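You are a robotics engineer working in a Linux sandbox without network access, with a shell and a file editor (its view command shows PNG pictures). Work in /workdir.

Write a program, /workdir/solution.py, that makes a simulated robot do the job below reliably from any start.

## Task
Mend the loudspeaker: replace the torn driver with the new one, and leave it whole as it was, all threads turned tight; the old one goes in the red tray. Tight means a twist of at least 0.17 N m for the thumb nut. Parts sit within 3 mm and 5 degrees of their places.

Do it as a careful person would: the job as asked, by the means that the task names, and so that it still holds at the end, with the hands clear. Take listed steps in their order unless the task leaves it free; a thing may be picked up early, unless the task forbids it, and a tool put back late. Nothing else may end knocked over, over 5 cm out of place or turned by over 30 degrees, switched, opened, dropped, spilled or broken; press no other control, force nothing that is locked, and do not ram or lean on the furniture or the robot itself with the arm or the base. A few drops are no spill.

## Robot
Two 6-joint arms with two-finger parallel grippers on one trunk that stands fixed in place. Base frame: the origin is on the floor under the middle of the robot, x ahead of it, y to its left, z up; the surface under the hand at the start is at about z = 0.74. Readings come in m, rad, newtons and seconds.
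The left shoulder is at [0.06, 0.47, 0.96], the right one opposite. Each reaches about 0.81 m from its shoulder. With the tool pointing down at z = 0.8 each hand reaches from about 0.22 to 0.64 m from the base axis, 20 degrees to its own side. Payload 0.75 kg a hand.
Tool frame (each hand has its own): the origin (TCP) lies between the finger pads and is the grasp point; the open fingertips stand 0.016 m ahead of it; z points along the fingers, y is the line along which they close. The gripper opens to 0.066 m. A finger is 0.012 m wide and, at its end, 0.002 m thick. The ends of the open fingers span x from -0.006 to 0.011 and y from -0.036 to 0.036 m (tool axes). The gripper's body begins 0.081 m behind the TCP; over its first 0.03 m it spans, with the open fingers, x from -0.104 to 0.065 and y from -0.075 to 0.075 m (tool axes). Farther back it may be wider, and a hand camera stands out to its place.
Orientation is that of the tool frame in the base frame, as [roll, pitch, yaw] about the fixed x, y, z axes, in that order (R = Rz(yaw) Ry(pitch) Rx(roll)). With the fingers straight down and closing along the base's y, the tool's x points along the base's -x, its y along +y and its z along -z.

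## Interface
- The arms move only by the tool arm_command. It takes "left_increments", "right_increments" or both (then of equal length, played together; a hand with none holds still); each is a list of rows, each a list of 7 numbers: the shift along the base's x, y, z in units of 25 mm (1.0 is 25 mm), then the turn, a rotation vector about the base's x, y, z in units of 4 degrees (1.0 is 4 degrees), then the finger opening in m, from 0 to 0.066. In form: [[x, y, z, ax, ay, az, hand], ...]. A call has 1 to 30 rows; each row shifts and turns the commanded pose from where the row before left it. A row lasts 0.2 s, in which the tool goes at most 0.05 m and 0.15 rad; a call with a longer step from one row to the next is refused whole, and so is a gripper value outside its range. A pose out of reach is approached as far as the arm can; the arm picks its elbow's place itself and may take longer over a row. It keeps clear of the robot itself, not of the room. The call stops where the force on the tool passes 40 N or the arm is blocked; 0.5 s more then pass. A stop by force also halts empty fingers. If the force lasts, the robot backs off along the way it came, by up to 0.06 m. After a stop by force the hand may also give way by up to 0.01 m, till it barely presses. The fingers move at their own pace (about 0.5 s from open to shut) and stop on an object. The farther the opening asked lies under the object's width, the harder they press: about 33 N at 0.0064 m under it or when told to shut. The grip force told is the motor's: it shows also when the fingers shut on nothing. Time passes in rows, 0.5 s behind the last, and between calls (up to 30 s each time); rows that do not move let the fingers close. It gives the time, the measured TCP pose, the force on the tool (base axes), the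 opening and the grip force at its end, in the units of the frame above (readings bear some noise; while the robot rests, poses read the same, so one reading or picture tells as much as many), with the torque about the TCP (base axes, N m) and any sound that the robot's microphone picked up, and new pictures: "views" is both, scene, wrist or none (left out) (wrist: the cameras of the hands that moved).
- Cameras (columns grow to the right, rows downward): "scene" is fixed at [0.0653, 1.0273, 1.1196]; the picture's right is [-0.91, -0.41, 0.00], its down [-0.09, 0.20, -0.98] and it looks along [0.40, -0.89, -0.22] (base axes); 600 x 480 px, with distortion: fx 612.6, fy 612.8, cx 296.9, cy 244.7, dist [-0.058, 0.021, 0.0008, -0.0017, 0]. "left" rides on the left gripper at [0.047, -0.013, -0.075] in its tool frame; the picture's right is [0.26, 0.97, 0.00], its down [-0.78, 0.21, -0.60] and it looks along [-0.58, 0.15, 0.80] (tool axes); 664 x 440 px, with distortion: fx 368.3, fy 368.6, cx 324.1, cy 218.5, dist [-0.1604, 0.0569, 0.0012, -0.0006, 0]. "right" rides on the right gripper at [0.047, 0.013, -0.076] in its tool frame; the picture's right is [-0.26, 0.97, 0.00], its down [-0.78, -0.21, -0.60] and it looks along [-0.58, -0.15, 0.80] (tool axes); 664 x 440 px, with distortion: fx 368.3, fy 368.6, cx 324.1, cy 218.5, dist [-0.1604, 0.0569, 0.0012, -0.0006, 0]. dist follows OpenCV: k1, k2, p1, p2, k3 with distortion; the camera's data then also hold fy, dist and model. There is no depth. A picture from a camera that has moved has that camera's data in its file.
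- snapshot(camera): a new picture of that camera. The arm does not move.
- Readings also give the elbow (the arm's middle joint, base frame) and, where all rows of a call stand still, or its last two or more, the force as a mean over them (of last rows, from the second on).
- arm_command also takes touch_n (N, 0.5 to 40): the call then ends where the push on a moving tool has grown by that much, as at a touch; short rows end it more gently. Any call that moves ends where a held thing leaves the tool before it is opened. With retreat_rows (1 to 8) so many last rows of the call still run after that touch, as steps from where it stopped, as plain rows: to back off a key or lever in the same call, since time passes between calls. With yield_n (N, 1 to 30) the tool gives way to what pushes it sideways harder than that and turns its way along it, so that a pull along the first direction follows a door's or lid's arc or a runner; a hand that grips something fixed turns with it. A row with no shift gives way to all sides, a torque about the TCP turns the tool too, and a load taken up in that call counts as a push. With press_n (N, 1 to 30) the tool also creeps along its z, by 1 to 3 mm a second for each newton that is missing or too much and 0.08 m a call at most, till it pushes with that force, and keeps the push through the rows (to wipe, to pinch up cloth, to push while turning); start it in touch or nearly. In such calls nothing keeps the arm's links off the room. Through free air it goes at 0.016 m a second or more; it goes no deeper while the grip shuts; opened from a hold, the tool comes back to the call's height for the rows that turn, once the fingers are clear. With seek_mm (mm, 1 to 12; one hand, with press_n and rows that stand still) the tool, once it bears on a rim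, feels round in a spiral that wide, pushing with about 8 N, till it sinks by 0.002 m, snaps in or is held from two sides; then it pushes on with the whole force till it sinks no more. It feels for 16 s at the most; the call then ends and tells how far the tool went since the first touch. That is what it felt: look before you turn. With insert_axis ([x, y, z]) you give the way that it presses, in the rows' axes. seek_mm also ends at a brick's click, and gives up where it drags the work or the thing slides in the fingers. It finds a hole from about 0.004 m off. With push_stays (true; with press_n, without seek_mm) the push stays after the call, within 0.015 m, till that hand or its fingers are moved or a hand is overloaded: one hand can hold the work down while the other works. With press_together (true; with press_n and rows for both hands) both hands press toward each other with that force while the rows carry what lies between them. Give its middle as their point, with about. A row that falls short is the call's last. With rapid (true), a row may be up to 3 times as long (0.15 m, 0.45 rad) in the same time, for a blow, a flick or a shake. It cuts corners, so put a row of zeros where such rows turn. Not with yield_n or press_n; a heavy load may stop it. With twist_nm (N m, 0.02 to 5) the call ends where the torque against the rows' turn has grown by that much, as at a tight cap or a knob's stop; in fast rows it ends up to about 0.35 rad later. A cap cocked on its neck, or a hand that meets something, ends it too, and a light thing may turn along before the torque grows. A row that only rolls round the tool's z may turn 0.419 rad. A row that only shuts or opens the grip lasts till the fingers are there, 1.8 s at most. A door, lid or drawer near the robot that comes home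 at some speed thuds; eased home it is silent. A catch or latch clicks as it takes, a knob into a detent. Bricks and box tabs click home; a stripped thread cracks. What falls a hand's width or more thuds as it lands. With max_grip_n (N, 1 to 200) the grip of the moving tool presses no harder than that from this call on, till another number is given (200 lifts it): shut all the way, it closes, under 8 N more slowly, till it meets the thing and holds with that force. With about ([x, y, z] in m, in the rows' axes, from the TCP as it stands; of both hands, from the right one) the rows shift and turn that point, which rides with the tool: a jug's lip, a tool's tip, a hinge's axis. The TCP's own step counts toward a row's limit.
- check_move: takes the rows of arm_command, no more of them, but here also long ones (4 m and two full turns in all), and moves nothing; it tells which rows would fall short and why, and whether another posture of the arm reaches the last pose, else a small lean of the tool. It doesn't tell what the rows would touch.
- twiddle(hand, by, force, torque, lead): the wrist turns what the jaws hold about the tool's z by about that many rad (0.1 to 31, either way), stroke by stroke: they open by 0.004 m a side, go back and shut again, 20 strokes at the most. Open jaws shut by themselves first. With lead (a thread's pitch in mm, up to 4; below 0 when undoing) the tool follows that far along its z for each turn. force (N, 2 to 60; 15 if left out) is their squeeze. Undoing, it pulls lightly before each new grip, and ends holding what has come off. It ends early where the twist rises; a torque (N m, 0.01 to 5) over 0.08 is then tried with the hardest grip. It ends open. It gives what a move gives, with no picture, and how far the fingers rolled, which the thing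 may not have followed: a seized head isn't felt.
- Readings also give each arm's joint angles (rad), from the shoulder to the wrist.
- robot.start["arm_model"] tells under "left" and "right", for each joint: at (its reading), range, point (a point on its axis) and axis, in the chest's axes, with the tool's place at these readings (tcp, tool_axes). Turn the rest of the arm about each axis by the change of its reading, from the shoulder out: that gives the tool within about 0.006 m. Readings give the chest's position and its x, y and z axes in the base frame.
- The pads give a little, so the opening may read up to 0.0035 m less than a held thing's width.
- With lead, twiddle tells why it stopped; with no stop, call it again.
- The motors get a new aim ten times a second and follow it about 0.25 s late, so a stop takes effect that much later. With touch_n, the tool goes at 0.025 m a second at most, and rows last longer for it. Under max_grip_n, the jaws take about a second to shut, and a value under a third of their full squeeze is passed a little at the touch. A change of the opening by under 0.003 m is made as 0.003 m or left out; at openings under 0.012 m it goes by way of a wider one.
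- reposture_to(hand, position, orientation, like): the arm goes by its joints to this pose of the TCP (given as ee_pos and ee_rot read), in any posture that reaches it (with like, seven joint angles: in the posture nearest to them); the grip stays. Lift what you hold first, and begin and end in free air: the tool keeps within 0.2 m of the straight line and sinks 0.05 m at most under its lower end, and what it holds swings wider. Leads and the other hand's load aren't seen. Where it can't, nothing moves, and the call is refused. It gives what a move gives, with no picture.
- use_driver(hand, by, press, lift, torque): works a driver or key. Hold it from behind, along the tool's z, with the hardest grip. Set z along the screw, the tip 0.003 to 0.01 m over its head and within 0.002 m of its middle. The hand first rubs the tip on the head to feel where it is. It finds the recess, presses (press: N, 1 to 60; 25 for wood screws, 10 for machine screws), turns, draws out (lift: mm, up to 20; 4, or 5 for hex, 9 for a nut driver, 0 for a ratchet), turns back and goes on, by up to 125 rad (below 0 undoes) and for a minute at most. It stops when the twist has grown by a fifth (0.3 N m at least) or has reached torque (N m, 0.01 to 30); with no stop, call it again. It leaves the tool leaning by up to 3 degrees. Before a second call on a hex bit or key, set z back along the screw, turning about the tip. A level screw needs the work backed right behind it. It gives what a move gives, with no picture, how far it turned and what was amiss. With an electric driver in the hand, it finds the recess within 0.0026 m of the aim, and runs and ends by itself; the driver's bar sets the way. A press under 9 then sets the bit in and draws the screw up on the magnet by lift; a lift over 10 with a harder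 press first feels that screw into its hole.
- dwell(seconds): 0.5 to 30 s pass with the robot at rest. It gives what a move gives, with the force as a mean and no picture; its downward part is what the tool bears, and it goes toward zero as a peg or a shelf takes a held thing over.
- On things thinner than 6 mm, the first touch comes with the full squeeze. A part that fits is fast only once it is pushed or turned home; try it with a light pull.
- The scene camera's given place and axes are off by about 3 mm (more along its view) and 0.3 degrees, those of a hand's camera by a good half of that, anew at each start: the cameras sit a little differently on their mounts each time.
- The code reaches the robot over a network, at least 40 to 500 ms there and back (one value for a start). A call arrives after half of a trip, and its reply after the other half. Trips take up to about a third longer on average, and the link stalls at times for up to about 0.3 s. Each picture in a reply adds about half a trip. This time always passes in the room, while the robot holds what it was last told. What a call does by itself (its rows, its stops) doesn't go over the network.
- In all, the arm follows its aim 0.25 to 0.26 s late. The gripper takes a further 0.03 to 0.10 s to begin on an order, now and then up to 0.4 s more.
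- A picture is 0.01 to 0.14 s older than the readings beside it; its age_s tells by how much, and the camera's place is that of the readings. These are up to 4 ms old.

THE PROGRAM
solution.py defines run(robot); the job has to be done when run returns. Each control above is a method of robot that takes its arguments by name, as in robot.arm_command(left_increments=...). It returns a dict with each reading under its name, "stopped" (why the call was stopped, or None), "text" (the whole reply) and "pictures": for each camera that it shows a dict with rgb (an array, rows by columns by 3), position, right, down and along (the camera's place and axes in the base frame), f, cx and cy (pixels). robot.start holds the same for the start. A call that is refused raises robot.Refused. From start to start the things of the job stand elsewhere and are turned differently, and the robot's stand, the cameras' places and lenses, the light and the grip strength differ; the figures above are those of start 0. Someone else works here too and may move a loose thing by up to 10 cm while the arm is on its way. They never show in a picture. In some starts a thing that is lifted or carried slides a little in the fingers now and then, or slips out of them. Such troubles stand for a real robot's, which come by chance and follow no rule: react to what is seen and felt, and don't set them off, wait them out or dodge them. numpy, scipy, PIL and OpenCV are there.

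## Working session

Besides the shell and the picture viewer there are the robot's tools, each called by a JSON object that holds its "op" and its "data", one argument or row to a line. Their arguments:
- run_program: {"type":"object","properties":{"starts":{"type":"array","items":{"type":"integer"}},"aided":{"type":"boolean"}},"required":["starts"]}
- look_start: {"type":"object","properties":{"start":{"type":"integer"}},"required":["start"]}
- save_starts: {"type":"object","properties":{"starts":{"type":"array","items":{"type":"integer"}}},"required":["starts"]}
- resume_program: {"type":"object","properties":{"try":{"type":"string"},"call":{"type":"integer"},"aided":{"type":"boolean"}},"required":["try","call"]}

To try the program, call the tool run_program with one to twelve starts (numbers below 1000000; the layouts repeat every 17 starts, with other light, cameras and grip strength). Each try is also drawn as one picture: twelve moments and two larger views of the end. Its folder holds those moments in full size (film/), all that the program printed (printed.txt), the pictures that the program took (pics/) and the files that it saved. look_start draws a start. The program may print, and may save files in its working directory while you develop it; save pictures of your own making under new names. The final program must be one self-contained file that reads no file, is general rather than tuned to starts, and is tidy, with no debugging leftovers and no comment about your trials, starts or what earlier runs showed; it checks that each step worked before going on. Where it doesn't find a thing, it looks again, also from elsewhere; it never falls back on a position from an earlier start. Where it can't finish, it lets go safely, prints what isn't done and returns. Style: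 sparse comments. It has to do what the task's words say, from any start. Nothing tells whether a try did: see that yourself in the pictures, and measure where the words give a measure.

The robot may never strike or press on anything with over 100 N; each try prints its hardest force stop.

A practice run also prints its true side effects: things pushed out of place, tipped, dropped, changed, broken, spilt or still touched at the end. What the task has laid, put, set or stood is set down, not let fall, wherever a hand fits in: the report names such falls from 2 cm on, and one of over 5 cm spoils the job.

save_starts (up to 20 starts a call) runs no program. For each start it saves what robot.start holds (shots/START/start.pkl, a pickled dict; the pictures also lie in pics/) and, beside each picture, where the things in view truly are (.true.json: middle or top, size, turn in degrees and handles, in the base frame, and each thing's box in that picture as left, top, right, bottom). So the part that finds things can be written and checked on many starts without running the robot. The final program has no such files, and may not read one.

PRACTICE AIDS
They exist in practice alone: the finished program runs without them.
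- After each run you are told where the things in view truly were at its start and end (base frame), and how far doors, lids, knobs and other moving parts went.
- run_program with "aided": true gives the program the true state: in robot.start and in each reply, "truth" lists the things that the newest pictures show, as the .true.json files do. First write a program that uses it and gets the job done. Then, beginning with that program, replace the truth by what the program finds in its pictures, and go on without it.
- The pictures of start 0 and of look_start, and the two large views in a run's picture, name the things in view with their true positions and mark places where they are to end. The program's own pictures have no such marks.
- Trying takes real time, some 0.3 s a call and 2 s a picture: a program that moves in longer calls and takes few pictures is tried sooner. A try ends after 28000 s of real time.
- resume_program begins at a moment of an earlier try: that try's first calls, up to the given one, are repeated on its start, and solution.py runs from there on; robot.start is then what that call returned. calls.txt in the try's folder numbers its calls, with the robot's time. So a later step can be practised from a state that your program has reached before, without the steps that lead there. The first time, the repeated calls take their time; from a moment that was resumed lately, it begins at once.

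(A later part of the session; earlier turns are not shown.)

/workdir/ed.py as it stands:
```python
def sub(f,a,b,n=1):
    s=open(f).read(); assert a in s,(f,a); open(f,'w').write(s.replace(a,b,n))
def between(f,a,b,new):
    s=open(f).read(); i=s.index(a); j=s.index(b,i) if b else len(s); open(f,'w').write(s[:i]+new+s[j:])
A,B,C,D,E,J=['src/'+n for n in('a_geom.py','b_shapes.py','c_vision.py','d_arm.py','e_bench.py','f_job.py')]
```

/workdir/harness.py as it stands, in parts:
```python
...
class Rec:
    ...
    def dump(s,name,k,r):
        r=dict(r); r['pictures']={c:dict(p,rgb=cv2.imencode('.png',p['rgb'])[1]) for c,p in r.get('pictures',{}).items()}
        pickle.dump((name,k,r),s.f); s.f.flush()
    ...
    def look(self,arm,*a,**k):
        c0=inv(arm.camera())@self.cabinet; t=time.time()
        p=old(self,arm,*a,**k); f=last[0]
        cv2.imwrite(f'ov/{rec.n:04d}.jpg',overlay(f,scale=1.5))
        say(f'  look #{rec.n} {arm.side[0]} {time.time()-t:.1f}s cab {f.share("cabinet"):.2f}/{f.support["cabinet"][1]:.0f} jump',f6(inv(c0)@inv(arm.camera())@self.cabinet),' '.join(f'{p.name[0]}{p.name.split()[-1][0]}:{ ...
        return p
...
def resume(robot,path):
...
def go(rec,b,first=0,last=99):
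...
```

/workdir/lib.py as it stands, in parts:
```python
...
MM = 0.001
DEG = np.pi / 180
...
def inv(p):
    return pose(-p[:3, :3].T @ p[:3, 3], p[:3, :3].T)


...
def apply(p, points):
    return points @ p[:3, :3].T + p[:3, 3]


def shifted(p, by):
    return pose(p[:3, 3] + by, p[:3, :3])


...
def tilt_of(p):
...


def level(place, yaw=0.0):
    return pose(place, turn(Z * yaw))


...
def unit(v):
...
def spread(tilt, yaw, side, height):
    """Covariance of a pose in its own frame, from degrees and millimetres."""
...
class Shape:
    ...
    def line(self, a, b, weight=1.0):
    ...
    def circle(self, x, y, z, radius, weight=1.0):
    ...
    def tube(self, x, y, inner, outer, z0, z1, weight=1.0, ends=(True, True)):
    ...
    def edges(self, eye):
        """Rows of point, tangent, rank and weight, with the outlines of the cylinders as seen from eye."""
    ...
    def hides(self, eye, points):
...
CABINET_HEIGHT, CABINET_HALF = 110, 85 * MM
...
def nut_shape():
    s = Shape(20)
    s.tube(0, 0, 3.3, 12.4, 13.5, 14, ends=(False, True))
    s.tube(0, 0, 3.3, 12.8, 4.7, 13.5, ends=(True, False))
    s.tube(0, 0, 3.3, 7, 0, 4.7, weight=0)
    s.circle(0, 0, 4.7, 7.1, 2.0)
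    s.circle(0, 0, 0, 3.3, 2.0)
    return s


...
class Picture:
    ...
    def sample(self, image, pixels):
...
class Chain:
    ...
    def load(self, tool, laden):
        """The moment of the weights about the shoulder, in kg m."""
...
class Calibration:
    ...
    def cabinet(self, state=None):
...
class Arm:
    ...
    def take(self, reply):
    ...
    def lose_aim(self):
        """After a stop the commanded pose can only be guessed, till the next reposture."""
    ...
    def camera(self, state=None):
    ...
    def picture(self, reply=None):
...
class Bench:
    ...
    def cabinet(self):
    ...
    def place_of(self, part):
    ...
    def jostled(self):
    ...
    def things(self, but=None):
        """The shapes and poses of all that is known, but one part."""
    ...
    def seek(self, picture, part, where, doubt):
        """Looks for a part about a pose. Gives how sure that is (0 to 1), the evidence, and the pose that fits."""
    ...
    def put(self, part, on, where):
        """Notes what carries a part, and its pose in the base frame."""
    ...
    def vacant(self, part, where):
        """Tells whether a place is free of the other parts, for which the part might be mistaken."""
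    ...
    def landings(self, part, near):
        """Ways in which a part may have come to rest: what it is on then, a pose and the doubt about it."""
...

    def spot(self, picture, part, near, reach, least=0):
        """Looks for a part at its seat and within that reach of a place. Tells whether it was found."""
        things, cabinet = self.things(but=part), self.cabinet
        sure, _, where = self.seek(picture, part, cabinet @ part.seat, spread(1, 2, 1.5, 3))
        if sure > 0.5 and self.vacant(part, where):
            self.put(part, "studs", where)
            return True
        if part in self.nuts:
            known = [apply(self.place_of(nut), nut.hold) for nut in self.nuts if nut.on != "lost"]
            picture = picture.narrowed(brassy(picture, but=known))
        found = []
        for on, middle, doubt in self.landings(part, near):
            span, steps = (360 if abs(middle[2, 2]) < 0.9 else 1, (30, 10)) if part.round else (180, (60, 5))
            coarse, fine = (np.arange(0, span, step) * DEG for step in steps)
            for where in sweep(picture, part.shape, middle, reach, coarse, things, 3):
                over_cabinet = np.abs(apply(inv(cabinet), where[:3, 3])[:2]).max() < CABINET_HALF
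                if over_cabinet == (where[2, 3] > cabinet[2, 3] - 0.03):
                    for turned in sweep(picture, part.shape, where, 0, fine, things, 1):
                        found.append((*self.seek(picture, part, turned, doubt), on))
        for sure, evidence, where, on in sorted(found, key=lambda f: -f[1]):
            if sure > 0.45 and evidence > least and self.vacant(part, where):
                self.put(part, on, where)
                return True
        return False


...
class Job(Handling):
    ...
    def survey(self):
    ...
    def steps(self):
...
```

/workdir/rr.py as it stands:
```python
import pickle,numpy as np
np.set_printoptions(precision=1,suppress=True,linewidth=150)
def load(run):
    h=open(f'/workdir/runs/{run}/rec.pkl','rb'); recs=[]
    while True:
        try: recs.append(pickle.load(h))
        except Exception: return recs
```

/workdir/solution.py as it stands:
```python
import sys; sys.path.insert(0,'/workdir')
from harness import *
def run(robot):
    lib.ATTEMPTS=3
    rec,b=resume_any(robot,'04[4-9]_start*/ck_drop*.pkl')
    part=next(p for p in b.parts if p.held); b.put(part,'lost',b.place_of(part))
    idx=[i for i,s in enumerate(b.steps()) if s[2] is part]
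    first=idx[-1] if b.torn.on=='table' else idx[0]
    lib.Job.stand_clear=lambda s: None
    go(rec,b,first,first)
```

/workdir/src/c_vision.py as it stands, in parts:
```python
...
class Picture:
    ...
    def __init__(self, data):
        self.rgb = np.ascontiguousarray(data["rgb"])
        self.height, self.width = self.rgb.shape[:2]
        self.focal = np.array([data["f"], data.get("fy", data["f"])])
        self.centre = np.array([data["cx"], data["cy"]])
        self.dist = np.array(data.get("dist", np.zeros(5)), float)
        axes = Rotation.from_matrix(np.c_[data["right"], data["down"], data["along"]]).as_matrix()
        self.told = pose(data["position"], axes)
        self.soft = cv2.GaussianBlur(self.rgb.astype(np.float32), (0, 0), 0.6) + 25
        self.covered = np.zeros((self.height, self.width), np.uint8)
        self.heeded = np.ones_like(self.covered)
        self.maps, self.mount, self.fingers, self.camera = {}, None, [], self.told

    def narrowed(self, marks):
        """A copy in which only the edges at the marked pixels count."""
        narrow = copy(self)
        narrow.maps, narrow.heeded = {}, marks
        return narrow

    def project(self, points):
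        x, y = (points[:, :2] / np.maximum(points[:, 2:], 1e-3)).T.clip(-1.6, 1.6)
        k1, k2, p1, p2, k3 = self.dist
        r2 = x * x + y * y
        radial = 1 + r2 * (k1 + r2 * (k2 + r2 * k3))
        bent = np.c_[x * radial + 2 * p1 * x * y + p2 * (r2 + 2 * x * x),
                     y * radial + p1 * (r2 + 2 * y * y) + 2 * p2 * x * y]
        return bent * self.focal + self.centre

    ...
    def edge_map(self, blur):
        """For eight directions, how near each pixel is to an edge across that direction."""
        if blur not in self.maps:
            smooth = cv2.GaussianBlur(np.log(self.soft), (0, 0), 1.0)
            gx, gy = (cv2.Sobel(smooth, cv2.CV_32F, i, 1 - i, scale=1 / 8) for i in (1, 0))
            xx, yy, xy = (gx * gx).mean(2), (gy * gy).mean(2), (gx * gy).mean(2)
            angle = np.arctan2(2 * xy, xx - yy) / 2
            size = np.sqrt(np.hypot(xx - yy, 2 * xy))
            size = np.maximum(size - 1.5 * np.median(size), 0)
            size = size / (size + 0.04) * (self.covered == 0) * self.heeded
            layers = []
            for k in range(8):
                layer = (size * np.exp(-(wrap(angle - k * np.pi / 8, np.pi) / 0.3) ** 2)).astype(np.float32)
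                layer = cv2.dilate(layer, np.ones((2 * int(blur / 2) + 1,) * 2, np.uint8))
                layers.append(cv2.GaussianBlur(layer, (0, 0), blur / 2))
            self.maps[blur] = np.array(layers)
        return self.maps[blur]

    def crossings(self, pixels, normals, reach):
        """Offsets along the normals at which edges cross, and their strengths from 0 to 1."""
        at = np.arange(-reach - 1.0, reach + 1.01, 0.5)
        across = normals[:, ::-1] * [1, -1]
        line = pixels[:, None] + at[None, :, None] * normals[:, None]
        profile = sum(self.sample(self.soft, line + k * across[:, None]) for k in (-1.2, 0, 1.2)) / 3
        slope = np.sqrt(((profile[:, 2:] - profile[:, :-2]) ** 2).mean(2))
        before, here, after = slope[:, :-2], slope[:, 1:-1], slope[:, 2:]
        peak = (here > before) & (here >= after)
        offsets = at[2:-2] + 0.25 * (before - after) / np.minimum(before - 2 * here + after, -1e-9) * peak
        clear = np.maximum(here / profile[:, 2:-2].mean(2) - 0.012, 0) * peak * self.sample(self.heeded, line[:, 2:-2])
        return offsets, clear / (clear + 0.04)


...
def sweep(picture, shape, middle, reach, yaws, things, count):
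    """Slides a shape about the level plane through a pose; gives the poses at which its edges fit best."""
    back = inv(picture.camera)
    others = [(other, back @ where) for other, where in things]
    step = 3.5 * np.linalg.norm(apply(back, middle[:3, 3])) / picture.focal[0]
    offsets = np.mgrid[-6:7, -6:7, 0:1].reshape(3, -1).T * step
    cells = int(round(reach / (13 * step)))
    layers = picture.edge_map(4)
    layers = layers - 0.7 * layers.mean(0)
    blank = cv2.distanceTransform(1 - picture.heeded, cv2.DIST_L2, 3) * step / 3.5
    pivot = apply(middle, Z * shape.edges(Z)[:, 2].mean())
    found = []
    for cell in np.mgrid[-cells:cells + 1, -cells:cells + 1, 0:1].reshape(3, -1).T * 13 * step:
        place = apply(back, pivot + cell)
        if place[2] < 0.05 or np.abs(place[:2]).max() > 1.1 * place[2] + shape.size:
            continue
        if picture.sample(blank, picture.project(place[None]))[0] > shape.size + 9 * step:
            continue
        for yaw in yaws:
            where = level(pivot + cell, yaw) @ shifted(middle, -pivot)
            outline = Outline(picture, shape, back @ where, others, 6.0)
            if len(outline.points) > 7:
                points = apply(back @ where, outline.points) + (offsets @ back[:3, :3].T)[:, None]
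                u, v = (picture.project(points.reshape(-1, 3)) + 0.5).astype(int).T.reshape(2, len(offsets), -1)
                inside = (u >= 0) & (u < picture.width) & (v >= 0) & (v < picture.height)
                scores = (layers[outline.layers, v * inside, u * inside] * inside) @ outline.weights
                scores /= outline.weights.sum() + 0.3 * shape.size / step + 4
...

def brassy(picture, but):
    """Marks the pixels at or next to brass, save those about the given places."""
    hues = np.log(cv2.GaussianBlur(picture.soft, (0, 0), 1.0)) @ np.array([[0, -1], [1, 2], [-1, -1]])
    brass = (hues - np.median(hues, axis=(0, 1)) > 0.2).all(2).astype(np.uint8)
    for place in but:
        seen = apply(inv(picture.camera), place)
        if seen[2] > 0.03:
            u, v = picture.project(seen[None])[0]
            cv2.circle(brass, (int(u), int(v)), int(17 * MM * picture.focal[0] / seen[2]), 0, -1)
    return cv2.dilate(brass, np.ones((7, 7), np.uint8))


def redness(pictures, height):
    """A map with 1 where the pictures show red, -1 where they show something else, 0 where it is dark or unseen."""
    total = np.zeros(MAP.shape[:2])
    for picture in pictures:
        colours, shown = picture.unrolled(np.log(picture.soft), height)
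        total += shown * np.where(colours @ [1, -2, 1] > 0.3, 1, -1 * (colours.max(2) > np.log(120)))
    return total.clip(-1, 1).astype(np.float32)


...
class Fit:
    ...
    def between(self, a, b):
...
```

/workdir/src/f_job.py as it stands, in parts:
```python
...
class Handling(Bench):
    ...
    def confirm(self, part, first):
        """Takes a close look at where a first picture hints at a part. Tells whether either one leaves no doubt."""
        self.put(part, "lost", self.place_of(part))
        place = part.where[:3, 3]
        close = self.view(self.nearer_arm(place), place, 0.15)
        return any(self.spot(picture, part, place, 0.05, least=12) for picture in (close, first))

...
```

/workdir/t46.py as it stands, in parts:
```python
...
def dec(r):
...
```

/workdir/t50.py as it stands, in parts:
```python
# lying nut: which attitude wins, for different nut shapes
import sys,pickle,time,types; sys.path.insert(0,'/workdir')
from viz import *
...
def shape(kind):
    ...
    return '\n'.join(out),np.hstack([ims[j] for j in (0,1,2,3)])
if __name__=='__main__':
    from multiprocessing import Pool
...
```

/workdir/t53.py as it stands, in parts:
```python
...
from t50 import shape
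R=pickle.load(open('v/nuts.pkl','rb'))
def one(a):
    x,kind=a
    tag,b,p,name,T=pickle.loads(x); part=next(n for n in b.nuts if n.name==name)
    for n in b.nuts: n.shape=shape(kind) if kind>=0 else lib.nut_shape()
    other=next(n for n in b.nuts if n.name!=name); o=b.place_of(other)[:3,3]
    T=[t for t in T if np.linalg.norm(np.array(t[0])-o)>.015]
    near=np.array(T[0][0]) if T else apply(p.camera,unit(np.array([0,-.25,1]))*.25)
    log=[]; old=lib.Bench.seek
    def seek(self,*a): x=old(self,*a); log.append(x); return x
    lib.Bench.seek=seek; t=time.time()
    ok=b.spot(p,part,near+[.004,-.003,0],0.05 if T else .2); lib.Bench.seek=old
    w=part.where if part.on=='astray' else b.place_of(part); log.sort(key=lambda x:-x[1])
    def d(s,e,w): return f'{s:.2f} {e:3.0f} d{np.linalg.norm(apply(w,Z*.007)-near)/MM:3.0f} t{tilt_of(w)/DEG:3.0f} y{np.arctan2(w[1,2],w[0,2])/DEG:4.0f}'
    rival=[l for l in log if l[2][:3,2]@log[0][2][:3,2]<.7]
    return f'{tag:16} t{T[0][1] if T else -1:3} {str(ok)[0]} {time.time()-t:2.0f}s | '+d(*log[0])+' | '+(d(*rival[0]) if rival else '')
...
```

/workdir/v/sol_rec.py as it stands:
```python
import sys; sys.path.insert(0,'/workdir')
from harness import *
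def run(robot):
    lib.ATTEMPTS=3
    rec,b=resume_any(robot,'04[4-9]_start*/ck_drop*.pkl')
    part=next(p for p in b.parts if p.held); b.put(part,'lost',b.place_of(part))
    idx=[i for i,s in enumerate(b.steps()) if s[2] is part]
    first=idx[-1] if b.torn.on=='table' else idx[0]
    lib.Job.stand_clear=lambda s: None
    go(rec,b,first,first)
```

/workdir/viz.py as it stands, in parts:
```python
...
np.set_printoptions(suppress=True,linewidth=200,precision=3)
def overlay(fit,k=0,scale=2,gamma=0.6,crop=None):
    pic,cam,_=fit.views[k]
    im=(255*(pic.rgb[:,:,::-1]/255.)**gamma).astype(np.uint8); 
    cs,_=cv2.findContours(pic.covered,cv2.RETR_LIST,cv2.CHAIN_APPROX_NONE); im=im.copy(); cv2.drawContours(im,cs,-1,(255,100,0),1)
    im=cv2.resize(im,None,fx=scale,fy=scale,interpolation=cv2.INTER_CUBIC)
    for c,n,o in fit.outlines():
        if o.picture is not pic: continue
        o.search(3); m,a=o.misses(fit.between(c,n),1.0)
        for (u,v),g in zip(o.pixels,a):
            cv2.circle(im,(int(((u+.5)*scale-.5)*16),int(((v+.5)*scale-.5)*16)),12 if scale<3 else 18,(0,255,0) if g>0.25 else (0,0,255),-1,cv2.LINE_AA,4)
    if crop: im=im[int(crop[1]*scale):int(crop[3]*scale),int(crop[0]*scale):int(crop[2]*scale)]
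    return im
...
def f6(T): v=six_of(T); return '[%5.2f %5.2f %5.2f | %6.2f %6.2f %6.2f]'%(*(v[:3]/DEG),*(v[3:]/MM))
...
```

```bash
cd /workdir && cat > t54.py <<'E'
import sys,pickle,time; sys.path.insert(0,'/workdir')
from viz import *
import lib
from t50 import shape
R=pickle.load(open('v/nuts.pkl','rb'))
def brass_patches(picture):
    hues = np.log(cv2.GaussianBlur(picture.soft, (0, 0), 1.0)) @ np.array([[0, -1], [1, 2], [-1, -1]])
    brass = (hues - np.median(hues, axis=(0, 1)) > 0.2).all(2) & (picture.covered == 0)
    count, labels = cv2.connectedComponents(cv2.dilate(brass.astype(np.uint8), np.ones((9, 9), np.uint8)))
    patches=[brass & (labels == n) for n in range(1, count)]
    return [p.astype(np.float32) for p in patches if p.sum() > 60]
def cover(picture, patch, shape, middle, yaws, things):
    pivot = apply(middle, Z * shape.edges(Z)[:, 2].mean())
    eye, centre = picture.camera[:3, 3], np.argwhere(patch).mean(0)[::-1]
    ray = picture.camera[:3, :3] @ picture.rays(centre)[0]
    depth = (pivot[2] - eye[2]) / ray[2]
    if depth<0.03: return []
    step = 0.06 * shape.size / depth * picture.focal[0]
    pixels = centre + np.mgrid[-20:21, -20:21].transpose(1, 2, 0) * step
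    rays = picture.rays(pixels) @ picture.camera[:3, :3].T
    seen = picture.sample(picture.covered, pixels).ravel() == 0
    for other, where in things:
        seen &= ~other.hides(apply(inv(where), eye), apply(inv(where), eye + rays * (depth - 0.4 * shape.size)))
    brass = picture.sample(patch, pixels)
    signs = brass - 0.5 * (1 - brass) * seen.reshape(brass.shape)
    found=[]
    for yaw in yaws:
        where = level(eye + ray * depth, yaw) @ shifted(middle, -pivot)
        filled = shape.hides(apply(inv(where), eye), apply(inv(where), eye + rays * 2 * depth)).reshape(brass.shape)
        scores = cv2.filter2D(signs.astype(np.float32), -1, filled.astype(np.float32), borderType=cv2.BORDER_REPLICATE)[12:-12, 12:-12]
        i, j = np.unravel_index(scores.argmax(), scores.shape)
        way = rays.reshape(41, 41, 3)[i + 12, j + 12]
        found.append((scores.max() * step ** 2 / patch.sum(), shifted(where, way / way[2] * ray[2] * depth - ray * depth)))
    return sorted(found, key=lambda f: -f[0])
def one(a):
    x,kind=a
    tag,b,p,name,T=pickle.loads(x); part=next(n for n in b.nuts if n.name==name)
    for n in b.nuts: n.shape=shape(kind) if kind>=0 else lib.nut_shape()
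    other=next(n for n in b.nuts if n.name!=name); o=b.place_of(other)[:3,3]
    T=[t for t in T if np.linalg.norm(np.array(t[0])-o)>.015]
    near=np.array(T[0][0]) if T else apply(p.camera,unit(np.array([0,-.25,1]))*.25)
    log=[]; t=time.time(); things=b.things(but=part); cabinet=b.cabinet
    for patch in brass_patches(p):
        for on,middle,doubt in b.landings(part,near):
            yaws=np.arange(0,360 if abs(middle[2,2])<.9 else 1,15)*DEG
            for s,where in cover(p,patch,part.shape,middle,yaws,things)[:3]:
                over_cabinet = np.abs(apply(inv(cabinet), where[:3, 3])[:2]).max() < CABINET_HALF
                if s>-.5 and over_cabinet == (where[2, 3] > cabinet[2, 3] - 0.03) and b.vacant(part,where):
                    log.append((s,*b.seek(p,part,where,doubt)))
    log.sort(key=lambda x:-x[2]-40*x[0])
    def d(c,s,e,w): return f'c{c:.2f} {s:.2f} {e:3.0f} d{np.linalg.norm(apply(w,Z*.007)-near)/MM:3.0f} t{tilt_of(w)/DEG:3.0f} y{np.arctan2(w[1,2],w[0,2])/DEG:4.0f}'
    rival=[l for l in log if l[3][:3,2]@log[0][3][:3,2]<.7]
    return f'{tag:16} t{T[0][1] if T else -1:3} {time.time()-t:2.0f}s | '+(d(*log[0]) if log else '')+' | '+(d(*rival[0]) if rival else '')
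if __name__=='__main__':
    from multiprocessing import Pool
    K=[float(k) for k in sys.argv[1:]]
    with Pool(2) as P: O=P.map(one,[(x,k) for x in R for k in K])
    for i in range(len(R)): print('   ||  '.join(o if j==0 else o[22:] for j,o in enumerate(O[i*len(K):(i+1)*len(K)])))
E
time python3 t54.py 0 1
```

```text
044_start48#96   t180  3s | c0.94 0.73  60 d  6 t179 y -17 | c1.85 0.33   2 d319 t120 y 169   ||   3s | c0.93 0.66  62 d  6 t178 y -19 | c1.85 0.34   3 d319 t120 y 170
044_start48#99   t180  3s | c0.94 0.74  52 d  5 t179 y -19 | c0.92 0.62  31 d  5 t  2 y 162   ||   3s | c0.94 0.67  53 d  6 t179 y -17 | c0.93 0.62  31 d  5 t  2 y 161
044_start49#134  t180  2s | c0.95 0.63  19 d307 t  1 y  45 | c0.92 0.42   9 d280 t 58 y  74   ||   2s | c0.95 0.64  20 d307 t  0 y  42 | c0.92 0.43  10 d280 t 57 y  64
044_start49#136  t180  2s | c0.92 0.65  24 d306 t  0 y  16 | c0.84 0.47   8 d305 t116 y-117   ||   2s | c0.91 0.64  21 d306 t  0 y 134 | c0.85 0.49   9 d305 t113 y-118
044_start49#138  t180  2s | c0.95 0.65  32 d  6 t179 y 158 | c0.95 0.58  21 d  4 t  1 y 179   ||   2s | c0.94 0.62  35 d  6 t179 y 170 | c0.92 0.65  23 d306 t  0 y -31
044_start55#531  t  0  3s | c0.92 0.62  39 d  4 t  2 y 135 | c0.94 0.50  23 d  9 t 48 y 128   ||   3s | c0.92 0.62  39 d  4 t  2 y 135 | c0.94 0.49  12 d  9 t 49 y 120
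044_start47#470  t  0  2s | c0.95 0.53  25 d  9 t 37 y-119 | c0.94 0.47  22 d  6 t175 y  68   ||   2s | c0.94 0.61  41 d  4 t  1 y-116 | c0.94 0.38   8 d  6 t176 y  73
049_start56#65   t -1  2s | c1.64 0.36   3 d336 t120 y 123 | c1.55 0.44   6 d334 t 59 y -14   ||   2s | c1.55 0.43   6 d333 t 58 y -17 | c1.63 0.31   2 d337 t120 y 119
049_start56#67   t -1  1s | c0.81 0.56  15 d192 t127 y 123 | c0.92 0.49   7 d193 t  0 y 139   ||   1s | c0.95 0.56   9 d192 t  0 y-158 | c0.80 0.51  13 d192 t127 y 122
049_start56#75   t 90  1s | c0.53 0.35   3 d240 t 91 y-105 | c0.52 0.35   3 d242 t 56 y  41   ||   1s | c0.54 0.40   6 d242 t 55 y  42 | c0.51 0.43   7 d241 t 59 y -75
049_start56#78   t 90  1s | c4.36 0.24   1 d156 t123 y 135 | c4.22 0.25   1 d154 t 56 y -28   ||   1s | c4.41 0.22   1 d156 t124 y 133 | c4.16 0.28   2 d152 t 55 y -30
049_start56#84   t 90  2s | c0.87 0.58  18 d  2 t 88 y  24 | c0.87 0.58  15 d  5 t 91 y-156   ||   2s | c0.87 0.57  19 d  3 t 87 y  23 | c0.87 0.58  16 d  6 t 91 y-156
049_start56#87   t 90  2s | c0.89 0.57  21 d  2 t 90 y  20 | c0.82 0.41   5 d  4 t 88 y-170   ||   2s | c0.89 0.58  26 d  2 t 89 y  20 | c0.76 0.38   5 d  1 t128 y-174
049_start56#90   t 90  1s | c0.64 0.54  16 d  3 t 89 y-161 | c0.69 0.53  12 d  3 t 96 y  17   ||   1s | c0.70 0.53  15 d  2 t 90 y  19 | c0.64 0.49  14 d  3 t 89 y-161
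049_start56#92   t 90  1s | c0.79 0.58  32 d  0 t 90 y  20 | c0.77 0.45  14 d  5 t 46 y-165   ||   1s | c0.80 0.60  38 d  0 t 90 y  20 | c0.77 0.44  14 d  5 t 46 y-165
049_start56#98   t 90  2s | c0.90 0.53  17 d  2 t 88 y  19 | c0.89 0.51  13 d  5 t 92 y-161   ||   2s | c0.90 0.55  21 d  2 t 86 y  19 | c0.89 0.46  10 d  5 t 92 y-161
049_start56#100  t 90  2s | c0.91 0.60  20 d  1 t 87 y  20 | c0.90 0.57  15 d  6 t 92 y-161   ||   2s | c0.91 0.58  21 d  2 t 88 y  23 | c0.91 0.58  16 d  5 t 92 y-156
049_start56#103  t 90  2s | c0.89 0.56  20 d  1 t 90 y  21 | c0.81 0.49  12 d  3 t 85 y-159   ||   2s | c0.88 0.57  25 d  1 t 89 y  21 | c0.77 0.40   7 d  0 t130 y-168
049_start56#108  t 90  1s | c0.84 0.57  29 d  1 t 90 y  20 | c0.80 0.39   8 d  3 t 52 y-165   ||   1s | c0.84 0.59  36 d  1 t 91 y  20 | c0.71 0.38   8 d 10 t178 y  38
046_start48#101  t180  2s | c0.93 0.73  61 d  4 t179 y -10 | c0.92 0.58  31 d  5 t  2 y 155   ||   2s | c0.94 0.66  61 d  4 t178 y -22 | c0.92 0.58  31 d  5 t  2 y 150
046_start48#128  t  0  3s | c0.92 0.66  43 d  3 t  1 y 110 | c0.94 0.41  12 d  4 t179 y-100   ||   3s | c0.93 0.66  43 d  3 t  1 y 113 | c0.87 0.48  11 d147 t 49 y -66
046_start48#131  t  0  3s | c0.89 0.66  43 d  3 t  2 y 146 | c1.30 0.28   2 d332 t121 y 168   ||   3s | c0.90 0.67  43 d  3 t  2 y 146 | c1.32 0.29   2 d333 t127 y 134
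046_start48#139  t  0  3s | c0.93 0.68  43 d  3 t  3 y 145 | c0.94 0.43  14 d  4 t178 y -28   ||   3s | c0.93 0.68  42 d  3 t  2 y 144 | c0.91 0.43  12 d  4 t 50 y  85
046_start48#141  t  0  3s | c1.92 0.44   6 d334 t128 y 124 | c1.86 0.37   4 d335 t 55 y -61   ||   3s | c1.97 0.31   2 d333 t127 y 134 | c1.92 0.40   4 d333 t 51 y -55
047_start49#140  t180  1s | c0.03 0.66  26 d  5 t179 y 117 | c0.38 0.40   5 d 10 t 91 y -74   ||   1s | c0.06 0.60  27 d  5 t179 y 129 | c0.39 0.35   3 d 12 t 92 y -78
047_start49#174  t  0  3s | c0.92 0.67  45 d  5 t  1 y-138 | c0.93 0.41  13 d  6 t179 y  76   ||   3s | c0.93 0.67  45 d  5 t  1 y-136 | c0.92 0.41   8 d  4 t 47 y -87
047_start49#177  t  0  3s | c0.94 0.68  47 d  4 t  2 y-131 | c0.94 0.42  14 d  6 t179 y  92   ||   3s | c0.95 0.68  47 d  4 t  2 y-131 | c0.93 0.40   7 d  5 t 48 y -88
043_start30#61   t 62  1s | c0.93 0.44   4 d 43 t 75 y 129 | c0.98 0.30   2 d  3 t  0 y  -4   ||   1s | c0.95 0.44   4 d 43 t 75 y 129 | c0.99 0.31   3 d  8 t 90 y 179
043_start30#64   t 62  3s | c0.98 0.41   6 d333 t124 y 142 | c1.04 0.32   2 d335 t 58 y -25   ||   3s | c1.01 0.47  10 d333 t123 y 152 | c1.05 0.35   2 d336 t 56 y -24
043_start30#66   t 62  4s | c0.96 0.58  12 d 92 t  1 y  31 | c0.87 0.51  11 d 17 t126 y-178   ||   4s | c0.87 0.62  26 d 16 t129 y 177 | c0.94 0.59  12 d 91 t  0 y  23
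043_start30#68   t 62  3s | c0.91 0.65  21 d 91 t  0 y-173 | c0.97 0.42   6 d341 t131 y 121   ||   3s | c0.92 0.64  20 d 91 t  0 y 160 | c0.95 0.45   7 d341 t130 y 123
043_start30#72   t 62  1s | c0.91 0.62  26 d 88 t  0 y 141 | c0.90 0.43   8 d 88 t 90 y-127   ||   1s | c0.91 0.62  25 d 88 t  0 y 159 | c0.90 0.43   8 d 92 t 89 y-136
043_start30#78   t 62  2s | c0.84 0.49   9 d  5 t 55 y 146 | c0.85 0.43   9 d  9 t 46 y  24   ||   2s | c0.71 0.48  21 d 43 t 95 y 172 | c0.84 0.43   9 d  7 t 50 y  29
043_start30#90   t 62  3s | c0.87 0.70  34 d 90 t  0 y-164 | c0.87 0.45   9 d 94 t180 y 118   ||   3s | c0.88 0.70  34 d 90 t  0 y-166 | c0.88 0.41   8 d 94 t179 y  95
real	1m16.862s
user	2m24.466s
sys	0m0.850s
```

```bash
cd /workdir && cp src_048/c_vision.py src/c_vision.py && python3 - <<'E'
from ed import *
sub(C,"        self.heeded = np.ones_like(self.covered)\n","")
between(C,"    def narrowed(self, marks):","    def project(self","")
sub(C," * (self.covered == 0) * self.heeded"," * (self.covered == 0)")
sub(C," * peak * self.sample(self.heeded, line[:, 2:-2])"," * peak")
sub(C,"    blank = cv2.distanceTransform(1 - picture.heeded, cv2.DIST_L2, 3) * step / 3.5\n","")
sub(C,"""        if picture.sample(blank, picture.project(place[None]))[0] > shape.size + 9 * step:
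            continue
""","")
between(C,"def brassy(","def redness(",'''def brass_patches(picture, but):
    """An image of ones and zeros for each patch of brass in a picture, save those about the given places."""
    hues = np.log(cv2.GaussianBlur(picture.soft, (0, 0), 1.0)) @ np.array([[0, -1], [1, 2], [-1, -1]])
    brass = ((hues - np.median(hues, axis=(0, 1)) > 0.2).all(2) & (picture.covered == 0)).astype(np.uint8)
    for place in but:
        seen = apply(inv(picture.camera), place)
        if seen[2] > 0.03:
            u, v = picture.project(seen[None])[0]
            cv2.circle(brass, (int(u), int(v)), int(17 * MM * picture.focal[0] / seen[2]), 0, -1)
    count, labels = cv2.connectedComponents(cv2.dilate(brass, np.ones((9, 9), np.uint8)))
    sizes = np.bincount(labels[brass > 0], minlength=count)
    return [np.float32(brass * (labels == label)) for label in np.argsort(-sizes)[:12] if sizes[label] > 60]


def overlay(picture, patch, shape, middle, yaws, things):
    """Lays a shape over a patch, in the level plane through a pose; gives the poses at which it covers it best."""
    eye, centre = picture.camera[:3, 3], np.argwhere(patch).mean(0)[::-1]
    pivot = apply(middle, Z * shape.edges(Z)[:, 2].mean())

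    def on_plane(pixels):
        rays = picture.rays(pixels) @ picture.camera[:3, :3].T
        return eye + rays * (pivot[2] - eye[2]) / np.minimum(rays[:, 2:], -0.1)

    def behind(solid, where, share):
        return solid.hides(apply(inv(where), eye), apply(inv(where), eye + (points - eye) * share)).reshape(41, 41)

    far = np.linalg.norm(on_plane(centre) - eye)
    pixels = centre + np.mgrid[-20:21, -20:21].transpose(1, 2, 0) * 0.06 * shape.size / far * picture.focal[0]
    points = on_plane(pixels)
    hidden = sum((behind(*thing, 1 - 0.4 * shape.size / far) for thing in things), picture.sample(picture.covered, pixels))
    inside = picture.sample(patch, pixels)
    signs = np.float32(inside - 0.5 * (1 - inside) * (hidden == 0))
    found = []
    for yaw in yaws:
        where = level(on_plane(centre)[0], yaw) @ shifted(middle, -pivot)
        scores = cv2.filter2D(signs, -1, np.float32(behind(shape, where, 2)))[12:-12, 12:-12]
        place = points.reshape(41, 41, 3)[12:-12, 12:-12].reshape(-1, 3)[scores.argmax()]
        found.append((scores.max(), level(place, yaw) @ shifted(middle, -pivot)))
    return [where for _, where in sorted(found, key=lambda f: -f[0])[:3]]


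''')
sub(C,"def overlay(","def lay_over(")
sub(C,"""    hidden = sum((behind(*thing, 1 - 0.4 * shape.size / far) for thing in things), picture.sample(picture.covered, pixels))
""","""    hidden = picture.sample(picture.covered, pixels) + sum(behind(*t, 1 - 0.4 * shape.size / far) for t in things)
""")
sub(B,"""    s.tube(0, 0, 3.3, 7, 0, 4.7, weight=0)
    s.circle(0, 0, 4.7, 7.1, 2.0)
    s.circle(0, 0, 0, 3.3, 2.0)
""","""    s.tube(0, 0, 3.3, 7, 0, 4.7, ends=(True, False))
    s.circle(0, 0, 4.7, 7.1, 2.0)
    s.circle(0, 0, 0, 3.3)
""")
between(E,"    def spot(self",None,'''    def hints(self, picture, part, middle, reach):
        """Poses level with a given one and within that reach of it, at which a picture may show the part."""
        things = self.things(but=part)
        if part in self.nuts:
            known = [apply(self.place_of(nut), nut.hold) for nut in self.nuts if nut.on != "lost"]
            yaws = np.arange(0, 360 if abs(middle[2, 2]) < 0.9 else 1, 15) * DEG
            return [where for patch in brass_patches(picture, but=known)
                    for where in lay_over(picture, patch, part.shape, middle, yaws, things)
                    if np.abs(where - middle)[:2, 3].max() < reach]
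        coarse, fine = (np.arange(0, 1 if part.round else 180, step) * DEG for step in (60, 5))
        return [turned for where in sweep(picture, part.shape, middle, reach, coarse, things, 3)
                for turned in sweep(picture, part.shape, where, 0, fine, things, 1)]

    def spot(self, picture, part, near, reach, least=0):
        """Looks for a part at its seat and within that reach of a place. Tells whether it was found."""
        cabinet = self.cabinet
        sure, _, where = self.seek(picture, part, cabinet @ part.seat, spread(1, 2, 1.5, 3))
        if sure > 0.5 and self.vacant(part, where):
            self.put(part, "studs", where)
            return True
        found = []
        for on, middle, doubt in self.landings(part, near):
            for where in self.hints(picture, part, middle, reach):
                over_cabinet = np.abs(apply(inv(cabinet), where[:3, 3])[:2]).max() < CABINET_HALF
                if over_cabinet == (where[2, 3] > cabinet[2, 3] - 0.03):
                    found.append((*self.seek(picture, part, where, doubt), on))
        for sure, evidence, where, on in sorted(found, key=lambda f: -f[1]):
            if sure > 0.45 and evidence > least and self.vacant(part, where):
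                self.put(part, on, where)
                return True
        return False
''')
sub('t53.py',"0.05 if T else .2","0.4")
E
python3 build.py; time python3 t53.py -1
```

```text
044_start48#96   t180 T  3s | 0.66  62 d  6 t178 y -19 | 0.61  32 d  6 t  3 y 165
044_start48#99   t180 T  2s | 0.67  53 d  5 t179 y -16 | 0.62  31 d  5 t  2 y 161
044_start49#134  t180 F  0s | 0.20 -15 d232 t  0 y-155 | 
044_start49#136  t180 F  0s | 0.22  -9 d231 t  0 y 177 | 
044_start49#138  t180 T  1s | 0.62  36 d  6 t179 y 171 | 0.58  21 d  4 t  1 y 177
044_start55#531  t  0 T  2s | 0.62  39 d  4 t  2 y 133 | 0.49  19 d  9 t 51 y 123
044_start47#470  t  0 T  2s | 0.59  23 d  6 t 10 y-119 | 0.38   8 d  6 t176 y  71
049_start56#65   t -1 F  1s | 0.44   6 d339 t  2 y-127 | 0.42   6 d333 t 57 y -17
049_start56#67   t -1 F  0s | 0.25  -6 d121 t  0 y-115 | 
049_start56#75   t 90 F  1s | 0.43   7 d242 t 58 y -74 | 0.41   6 d239 t124 y-121
049_start56#78   t 90 F  2s | 0.42   8 d200 t129 y 149 | 0.42   6 d201 t  1 y  64
049_start56#84   t 90 T  3s | 0.57  20 d  3 t 88 y  23 | 0.59  16 d  6 t 90 y-160
049_start56#87   t 90 T  3s | 0.61  28 d  1 t 83 y  21 | 0.46  11 d195 t178 y 147
049_start56#90   t 90 T  2s | 0.54  15 d  2 t 90 y  19 | 0.49  15 d  4 t 89 y-161
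049_start56#92   t 90 T  2s | 0.60  38 d  0 t 90 y  20 | 0.44  13 d  5 t 45 y-165
049_start56#98   t 90 T  3s | 0.55  21 d  2 t 86 y  19 | 0.48  12 d216 t180 y 110
049_start56#100  t 90 T  3s | 0.60  24 d  1 t 87 y  20 | 0.58  16 d  5 t 92 y-156
049_start56#103  t 90 T  3s | 0.59  27 d  1 t 84 y  20 | 0.46  11 d153 t127 y-170
049_start56#108  t 90 T  2s | 0.59  36 d  1 t 91 y  20 | 0.43  11 d  3 t 73 y-156
046_start48#101  t180 T  3s | 0.66  61 d  4 t178 y -21 | 0.59  32 d  5 t  2 y 151
046_start48#128  t  0 T  2s | 0.66  43 d  3 t  1 y 112 | 0.49  20 d 42 t 95 y  81
046_start48#131  t  0 T  3s | 0.65  42 d  3 t  2 y 143 | 0.41   9 d  5 t 48 y-152
046_start48#139  t  0 T  3s | 0.68  42 d  3 t  2 y 143 | 0.49  17 d 45 t 97 y  81
046_start48#141  t  0 T  3s | 0.65  42 d  3 t  2 y 141 | 0.41   6 d331 t126 y 137
047_start49#140  t180 T  1s | 0.60  27 d  5 t179 y 128 | 0.62  17 d  5 t  6 y-147
047_start49#174  t  0 T  2s | 0.67  45 d  5 t  1 y-139 | 0.39   7 d  4 t 48 y -87
047_start49#177  t  0 T  2s | 0.67  44 d  4 t  2 y-130 | 0.40   9 d  6 t 50 y 160
043_start30#61   t 62 T  2s | 0.47   5 d 42 t 73 y 129 | 0.38   4 d 38 t  2 y-136
043_start30#64   t 62 T  5s | 0.58  16 d 20 t114 y 172 | 0.42  10 d 45 t 99 y-139
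043_start30#66   t 62 T  5s | 0.64  27 d 16 t129 y 175 | 0.53  18 d 54 t 53 y  -8
043_start30#68   t 62 T  4s | 0.64  20 d 91 t  0 y 161 | 0.44   7 d341 t129 y 125
043_start30#72   t 62 T  2s | 0.62  25 d 88 t  0 y 179 | 0.36   3 d 55 t 48 y-142
043_start30#78   t 62 T  3s | 0.48  21 d 43 t 95 y 172 | 0.50  10 d  5 t 55 y 147
043_start30#90   t 62 T  5s | 0.69  29 d 91 t  1 y 149 | 0.47  15 d 48 t122 y 172
real	0m47.072s
user	1m24.070s
sys	0m0.597s
```

```bash
cd /workdir && sed -i 's/place, 0.05, least=12)/place, 0.05, least=14)/' src/f_job.py && python3 build.py && grep -n "#5[3-9] \|#6[01] " runs/043_start30/log.txt | cut -c1-260; head -12 runs/043_start30/log.txt | cut -c1-200; cat replay.py | head -40
```

```text
95:  look #53 l 2.1s cab 0.76/258 jump [ 0.03  0.00 -0.04 |   0.95   1.75   0.32] ln:0.65/156 ls:0.38/8 gg:0.69/731 td:0.70/418 turns 6.37
97:  #54 t139 arm_ l n4 d[ -0.3   1.4 -16.9] r0  -> [432.9  74.8 913. ] F[ 1.2 -1.2  0.2] T[0.03, 0.09, 0.03] w36.6 g0
99:  #55 t140 arm_ l n1 d[-0.3  0.3 -4.5] r0  -> [432.6  75.2 908.6] F[0.7 0.  1.1] T[0.06, 0.08, 0.04] w36.6 g0
100:  #56 t141 arm_ l n1 d[-0.2  0.2 -2.9] r0  -> [431.5  76.1 901.8] F[-3.1  4.3 -1.3] T[-0.03, -0.02, 0.02] w36.6 g0
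102:  #57 t142 arm_ l n1 d[ 2.2 -2.4 18.5] r2  -> [432.8  74.7 903.5] F[ 1.7 -2.4 -0.5] T[0.02, 0.02, 0.0] w36.6 g0
104:  #58 t143 arm_ l n3 d[ -1.6   0.4 -11.3] r1  -> [432.5  73.8 904.3] F[ 0.9 -1.   0. ] T[0.05, 0.1, -0.01] w23.6 g33
105:  #59 t145 arm_ l n5 d[ 1.4 -0.7 34.2] r2  -> [433.4  73.5 925.8] F[ 0.7  0.1 -2.2] T[-0.07, -0.03, -0.01] w0.0 g25 stopped in row 5 (left hand): the held thing left the tool; the commanded pose is now the measured one
107:  #60 t146 arm_ l n3 d[ 1.2 -2.   8.8] r1  -> [434.2  71.9 928.8] F[ 0.   0.1 -0.6] T[0.05, 0.06, 0.01] w36.9 g0
108:  look #61 l 2.9s cab 0.74/252 jump [-0.03  0.02 -0.01 |   0.20   0.60  -0.08] ls:0.56/11 gg:0.69/833 td:0.69/450
  look #0 l 0.9s cab 0.77/305 jump [ 0.50  0.70  2.37 |   3.24  10.04  -6.48] ln:0.73/49 ls:0.42/13 gg:0.70/237 td:0.75/185
  look #0 r 1.4s cab 0.74/346 jump [-3.95 -2.43 -1.79 |  14.82 -22.40 -12.09] rn:0.61/33 rs:0.37/9 gg:0.65/171 td:0.67/142
    seek #0 red tray 0.51 [-0.19 -0.09 81.21 | 381.69 282.67 738.84] moved [-0.19  0.05  3.21 |  -2.97   2.75  -1.38]
    seek #0 red tray 0.39 [-0.03 -0.79 171.20 | 395.72 265.11 742.09] moved [-0.53 -0.04  3.21 | -14.63  17.23   1.87]
    seek #0 new driver 0.60 [-0.15 -0.18 -0.37 | 409.24   2.63 848.57] moved [-0.15 -0.18  0.04 |  -1.00   0.03  -1.65]
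    seek #0 new driver 0.68 [-0.03  0.06 140.59 | 390.75 -273.78 787.47] moved [ 0.04  0.04  0.59 |  -1.10  -1.73  -0.76]
    seek #0 new driver 0.28 [-0.00 -0.12 154.64 | 415.69  88.05 788.12] moved [-0.09 -0.02 -0.36 |   1.96   1.93  -0.10]
  #1 t7 repo l n1 d[0 0 0] r0  -> [ 270.9  399.1 1021.2] F[ 1.7 -0.7  0.7] T[0.01, 0.08, -0.01] w66.0 g0
  #2 t8 repo r n1 d[0 0 0] r0  -> [ 314.1 -159.4 1061.8] F[0.4 0.7 1.6] T[0.01, -0.01, -0.02] w66.0 g0
  #3 t11 arm_ r n10 d[ 66.8 125.8 -89.6] r54  -> [378.2 -36.4 963.9] F[-1.8 -3.7 -2.2] T[0.13, -0.02, 0.03] w66.0 g0
      miss [ 0.  -0.7  2.2] [0.1 0.2 0.2] dq [  82.  463. -390.  -79. -167. -835.] lag [  1.  -3. -27.  -2.   9.  -7.] slack 46 load 0.82
  look #4 r 3.1s cab 0.78/294 jump [ 0.07 -0.36 -0.09 |  -0.56   5.54   4.17] ln:0.75/75 rn:0.71/109 ls:0.54/12 rs:0.32/12 gg:0.71/1059 td:0.71/510 turns 0.08
# replays a recorded run through the present code; collects the looks
import sys,os; sys.path.insert(0,'/workdir')
from rep import load,dec
class Replay:
    class Refused(Exception): pass
    def __init__(s,f): s.L=load(f); s.start=dec(s.L[0][2]); s.i=0
    def __getattr__(s,name):
        def call(**k):
            s.i+=1
            if s.i>=len(s.L): raise EOFError
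            assert s.L[s.i][0]==name,(s.i,name,s.L[s.i][0]); return dec(s.L[s.i][2])
        return call
```

```bash
cd /workdir && cat rep.py | head -20; cat > t55.py <<'E'
# replays a run up to a call and saves the bench as a drop checkpoint
import sys,pickle; sys.path.insert(0,'/workdir')
from viz import *
import lib
from rr import load
from t46 import dec
run,upto=sys.argv[1],int(sys.argv[2])
class Replay:
    class Refused(Exception): pass
    def __init__(s,f): s.L=load(f); s.start=dec(s.L[0][2]); s.i=0
    def __getattr__(s,name):
        def call(**k):
            if s.i>=upto: raise EOFError
            s.i+=1
            assert s.L[s.i][0]==name,(s.i,name,s.L[s.i][0]); return dec(s.L[s.i][2])
        return call
r=Replay(run); b=Job(r)
try:
    b.survey()
    for _,step,part in b.steps(): step(part)
except (EOFError,Trouble) as e: print('ended',r.i,repr(e))
for o in [b]+b.arms: o.robot=None
print(f6(b.cabinet),[(p.name,p.on) for p in b.parts])
pickle.dump((r.i,b),open(f'runs/{run}/ck_drop{r.i}.pkl','wb'))
E
python3 t55.py 043_start30 59
```

```text
from t6 import *
import lib
class Dummy:
    def __init__(s,start): s.start=dec(start)
def dec(r):
    r=dict(r); r['pictures']={c:dict(p,rgb=cv2.imdecode(p['rgb'],1)) for c,p in r.get('pictures',{}).items()}; return r
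def truth(r,name): return [t for t in r['truth'] if name in t['name'] and 'centre' in t]
def fresh(L):
    b=Job(Dummy(L[0][2])); c=truth(L[0][2],'cabinet')[0]
    b.calibration.set_cabinet(level((*c['centre'][:2],.85),(c['yaw']+90)*DEG),.0005,.0003,.003); return b
def steps(b,L,first=0):
    """yields (n, arm, picture) for each snapshot"""
    for i,(name,k,r) in enumerate(L):
        if i==0: continue
        if name=='snapshot':
            if k['camera']=='scene': continue
            arm=b.arms[k['camera']=='right']; p=Picture(dec(r)['pictures'][k['camera']]); p.cover(arm.mount(),arm.width); yield i+first,arm,p
        else:
            h=k.get('hand') or next((x[:-11] for x in k if x.endswith('_increments')),None)
            if h: b.arms[h=='right'].take(r)Traceback (most recent call last):
  File "/workdir/t55.py", line 20, in <module>
    for _,step,part in b.steps(): step(part)
                                  ~~~~^^^^^^
  File "/workdir/lib.py", line 1890, in take_off_nut
    self.undo(nut)
    ~~~~~~~~~^^^^^
  File "/workdir/lib.py", line 1779, in undo
    near_top += high * self.spin(arm, nut, -2 * np.pi)
                       ~~~~~~~~~^^^^^^^^^^^^^^^^^^^^^^
  File "/workdir/lib.py", line 1761, in spin
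    self.wind_to(arm, nut, -half)
    ~~~~~~~~~~~~^^^^^^^^^^^^^^^^^
  File "/workdir/lib.py", line 1753, in wind_to
    if arm.settle(target, ON_AXIS, limits * leeway, tries=3):
       ~~~~~~~~~~^^^^^^^^^^^^^^^^^^^^^^^^^^^^^^^^^^^^^^^^^^^
  File "/workdir/lib.py", line 1094, in settle
    self.correct(target, point, limits)
    ~~~~~~~~~~~~^^^^^^^^^^^^^^^^^^^^^^^
  File "/workdir/lib.py", line 1085, in correct
    self.rows([self.chain.at(self.lead(self.q + change, least=0.001))])
    ~~~~~~~~~^^^^^^^^^^^^^^^^^^^^^^^^^^^^^^^^^^^^^^^^^^^^^^^^^^^^^^^^^^
  File "/workdir/lib.py", line 989, in rows
    self.call("arm_command", **{self.side + "_increments": np.array(steps[at:at + 30]).tolist()},
    ~~~~~~~~~^^^^^^^^^^^^^^^^^^^^^^^^^^^^^^^^^^^^^^^^^^^^^^^^^^^^^^^^^^^^^^^^^^^^^^^^^^^^^^^^^^^^
              views="none", **options)
              ^^^^^^^^^^^^^^^^^^^^^^^^
  File "/workdir/lib.py", line 971, in call
    self.take(getattr(self.robot, control)(**arguments))
              ~~~~~~~~~~~~~~~~~~~~~~~~~~~~^^^^^^^^^^^^^
  File "/workdir/t55.py", line 15, in call
    assert s.L[s.i][0]==name,(s.i,name,s.L[s.i][0]); return dec(s.L[s.i][2])
           ^^^^^^^^^^^^^^^^^
AssertionError: (17, 'arm_command', 'snapshot')
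```

```bash
cd /workdir && python3 - <<'E'
from ed import *
between('t55.py',"try:\n    b.survey()","for o in [b]",'''b.survey()
part=b.nuts[0]
for i in range(r.i+1,upto+1):
    nm,k,x=r.L[i]
    if nm=='snapshot':
        arm=b.arms[k['camera']=='right']; b.jostled(); b.look(arm,arm.picture(dec(x)))
    else:
        h=k.get('hand') or next((y[:-11] for y in k if y.endswith('_increments')),None)
        b.arms[h=='right'].take(x)
r.i=upto; b.working=b.arms[0]; b.put(part,b.arms[0],b.place_of(part))
for a in b.arms: a.lose_aim(); a.opening=a.width
''')
E
python3 t55.py 043_start30 59 && sed -i "s/'04\[4-9\]_start/'04[3-9]_start/" v/sol_rec.py && cp v/sol_rec.py solution.py && cat > v/sol_cone.py <<'E'
import sys; sys.path.insert(0,'/workdir')
from harness import *
def run(robot):
    lib.ATTEMPTS=4
    rec,b=resume(robot,'043_start30/ck_drop59.pkl')
    part=next(p for p in b.parts if p.held); b.put(part,'lost',b.place_of(part))
    lib.Job.stand_clear=lambda s: None
    go(rec,b,0,4)
E
cp v/sol_cone.py solution.py
```

```text
[ 0.00  0.00 -7.77 | 423.48  12.70 850.42] [('left nut', <lib.Arm object at 0x7fcae2b80980>), ('right nut', 'studs'), ('left sleeve', 'studs'), ('right sleeve', 'studs'), ('guard', 'studs'), ('torn driver', 'studs'), ('new driver', 'table'), ('red tray', 'table')]
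```

{"op": "resume_program", "data": {
  "try": "043_start30",
  "call": 59,
  "aided": true
}}

```text
start 30: the program ran to its end; ended at 639 s after 214 calls; force stops 1, the hardest at 40 N; side effects: mo torn is still touched; picture: runs/050_start30/film.png
truly, at the start (base frame, m): new driver middle [0.392, -0.276, 0.774], turned 51.0 degrees; spacer sleeve middle [0.41, 0.067, 0.865], turned -90.0 degrees; spacer sleeve middle [0.41, -0.067, 0.865], turned -90.0 degrees; speaker guard middle [0.41, 0.0, 0.885], turned -90.0 degrees; thumb nut middle [0.41, 0.067, 0.888], turned -90.0 degrees; thumb nut middle [0.41, -0.067, 0.888], turned -90.0 degrees; torn driver middle [0.41, 0.0, 0.836], turned -90.0 degrees; red tray top [0.38, 0.281, 0.745], turned -100.0 degrees; loudspeaker cabinet middle [0.41, 0.0, 0.816], turned -90.0 degrees; red tray middle [0.38, 0.281, 0.754], turned -100.0 degrees
truly, at the end (base frame, m): new driver middle [0.392, -0.276, 0.774], turned 51.0 degrees; spacer sleeve middle [0.432, 0.073, 0.865], turned -99.0 degrees; spacer sleeve middle [0.412, -0.059, 0.865], turned -99.0 degrees; speaker guard middle [0.388, -0.459, 0.749], turned -30.0 degrees; thumb nut middle [0.44, 0.023, 0.857], turned -39.0 degrees; thumb nut middle [0.36, -0.052, 0.857], turned 137.0 degrees; torn driver middle [0.422, 0.007, 0.836], turned -99.0 degrees; red tray top [0.38, 0.281, 0.745], turned -100.0 degrees; loudspeaker cabinet middle [0.421, 0.008, 0.816], turned -99.0 degrees; red tray middle [0.38, 0.281, 0.754], turned -100.0 degrees; loudspeaker leaflet middle [0.651, 0.41, 0.873], turned -90.0 degrees
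truly, parts that move: beech bench leaf turns from 0 (shut) to 90 (open) degrees: -0 at the start, -0 to -0 on the way, -0 at the end
Trying again, as the left nut is not where it should be
Trying again, as the left nut is not where it should be
Trying again, as the left nut is out of reach
Trying again, as the left arm fell short: stopped in row 8 (left hand): the force on the tool passed its limit at 40 N (the readings are from after the stop); the commanded pose is now the measured one
Trying again, as the left nut is out of reach
TROUBLE in 3 take_off_nut left nut the fingers were held up above the left nut
```

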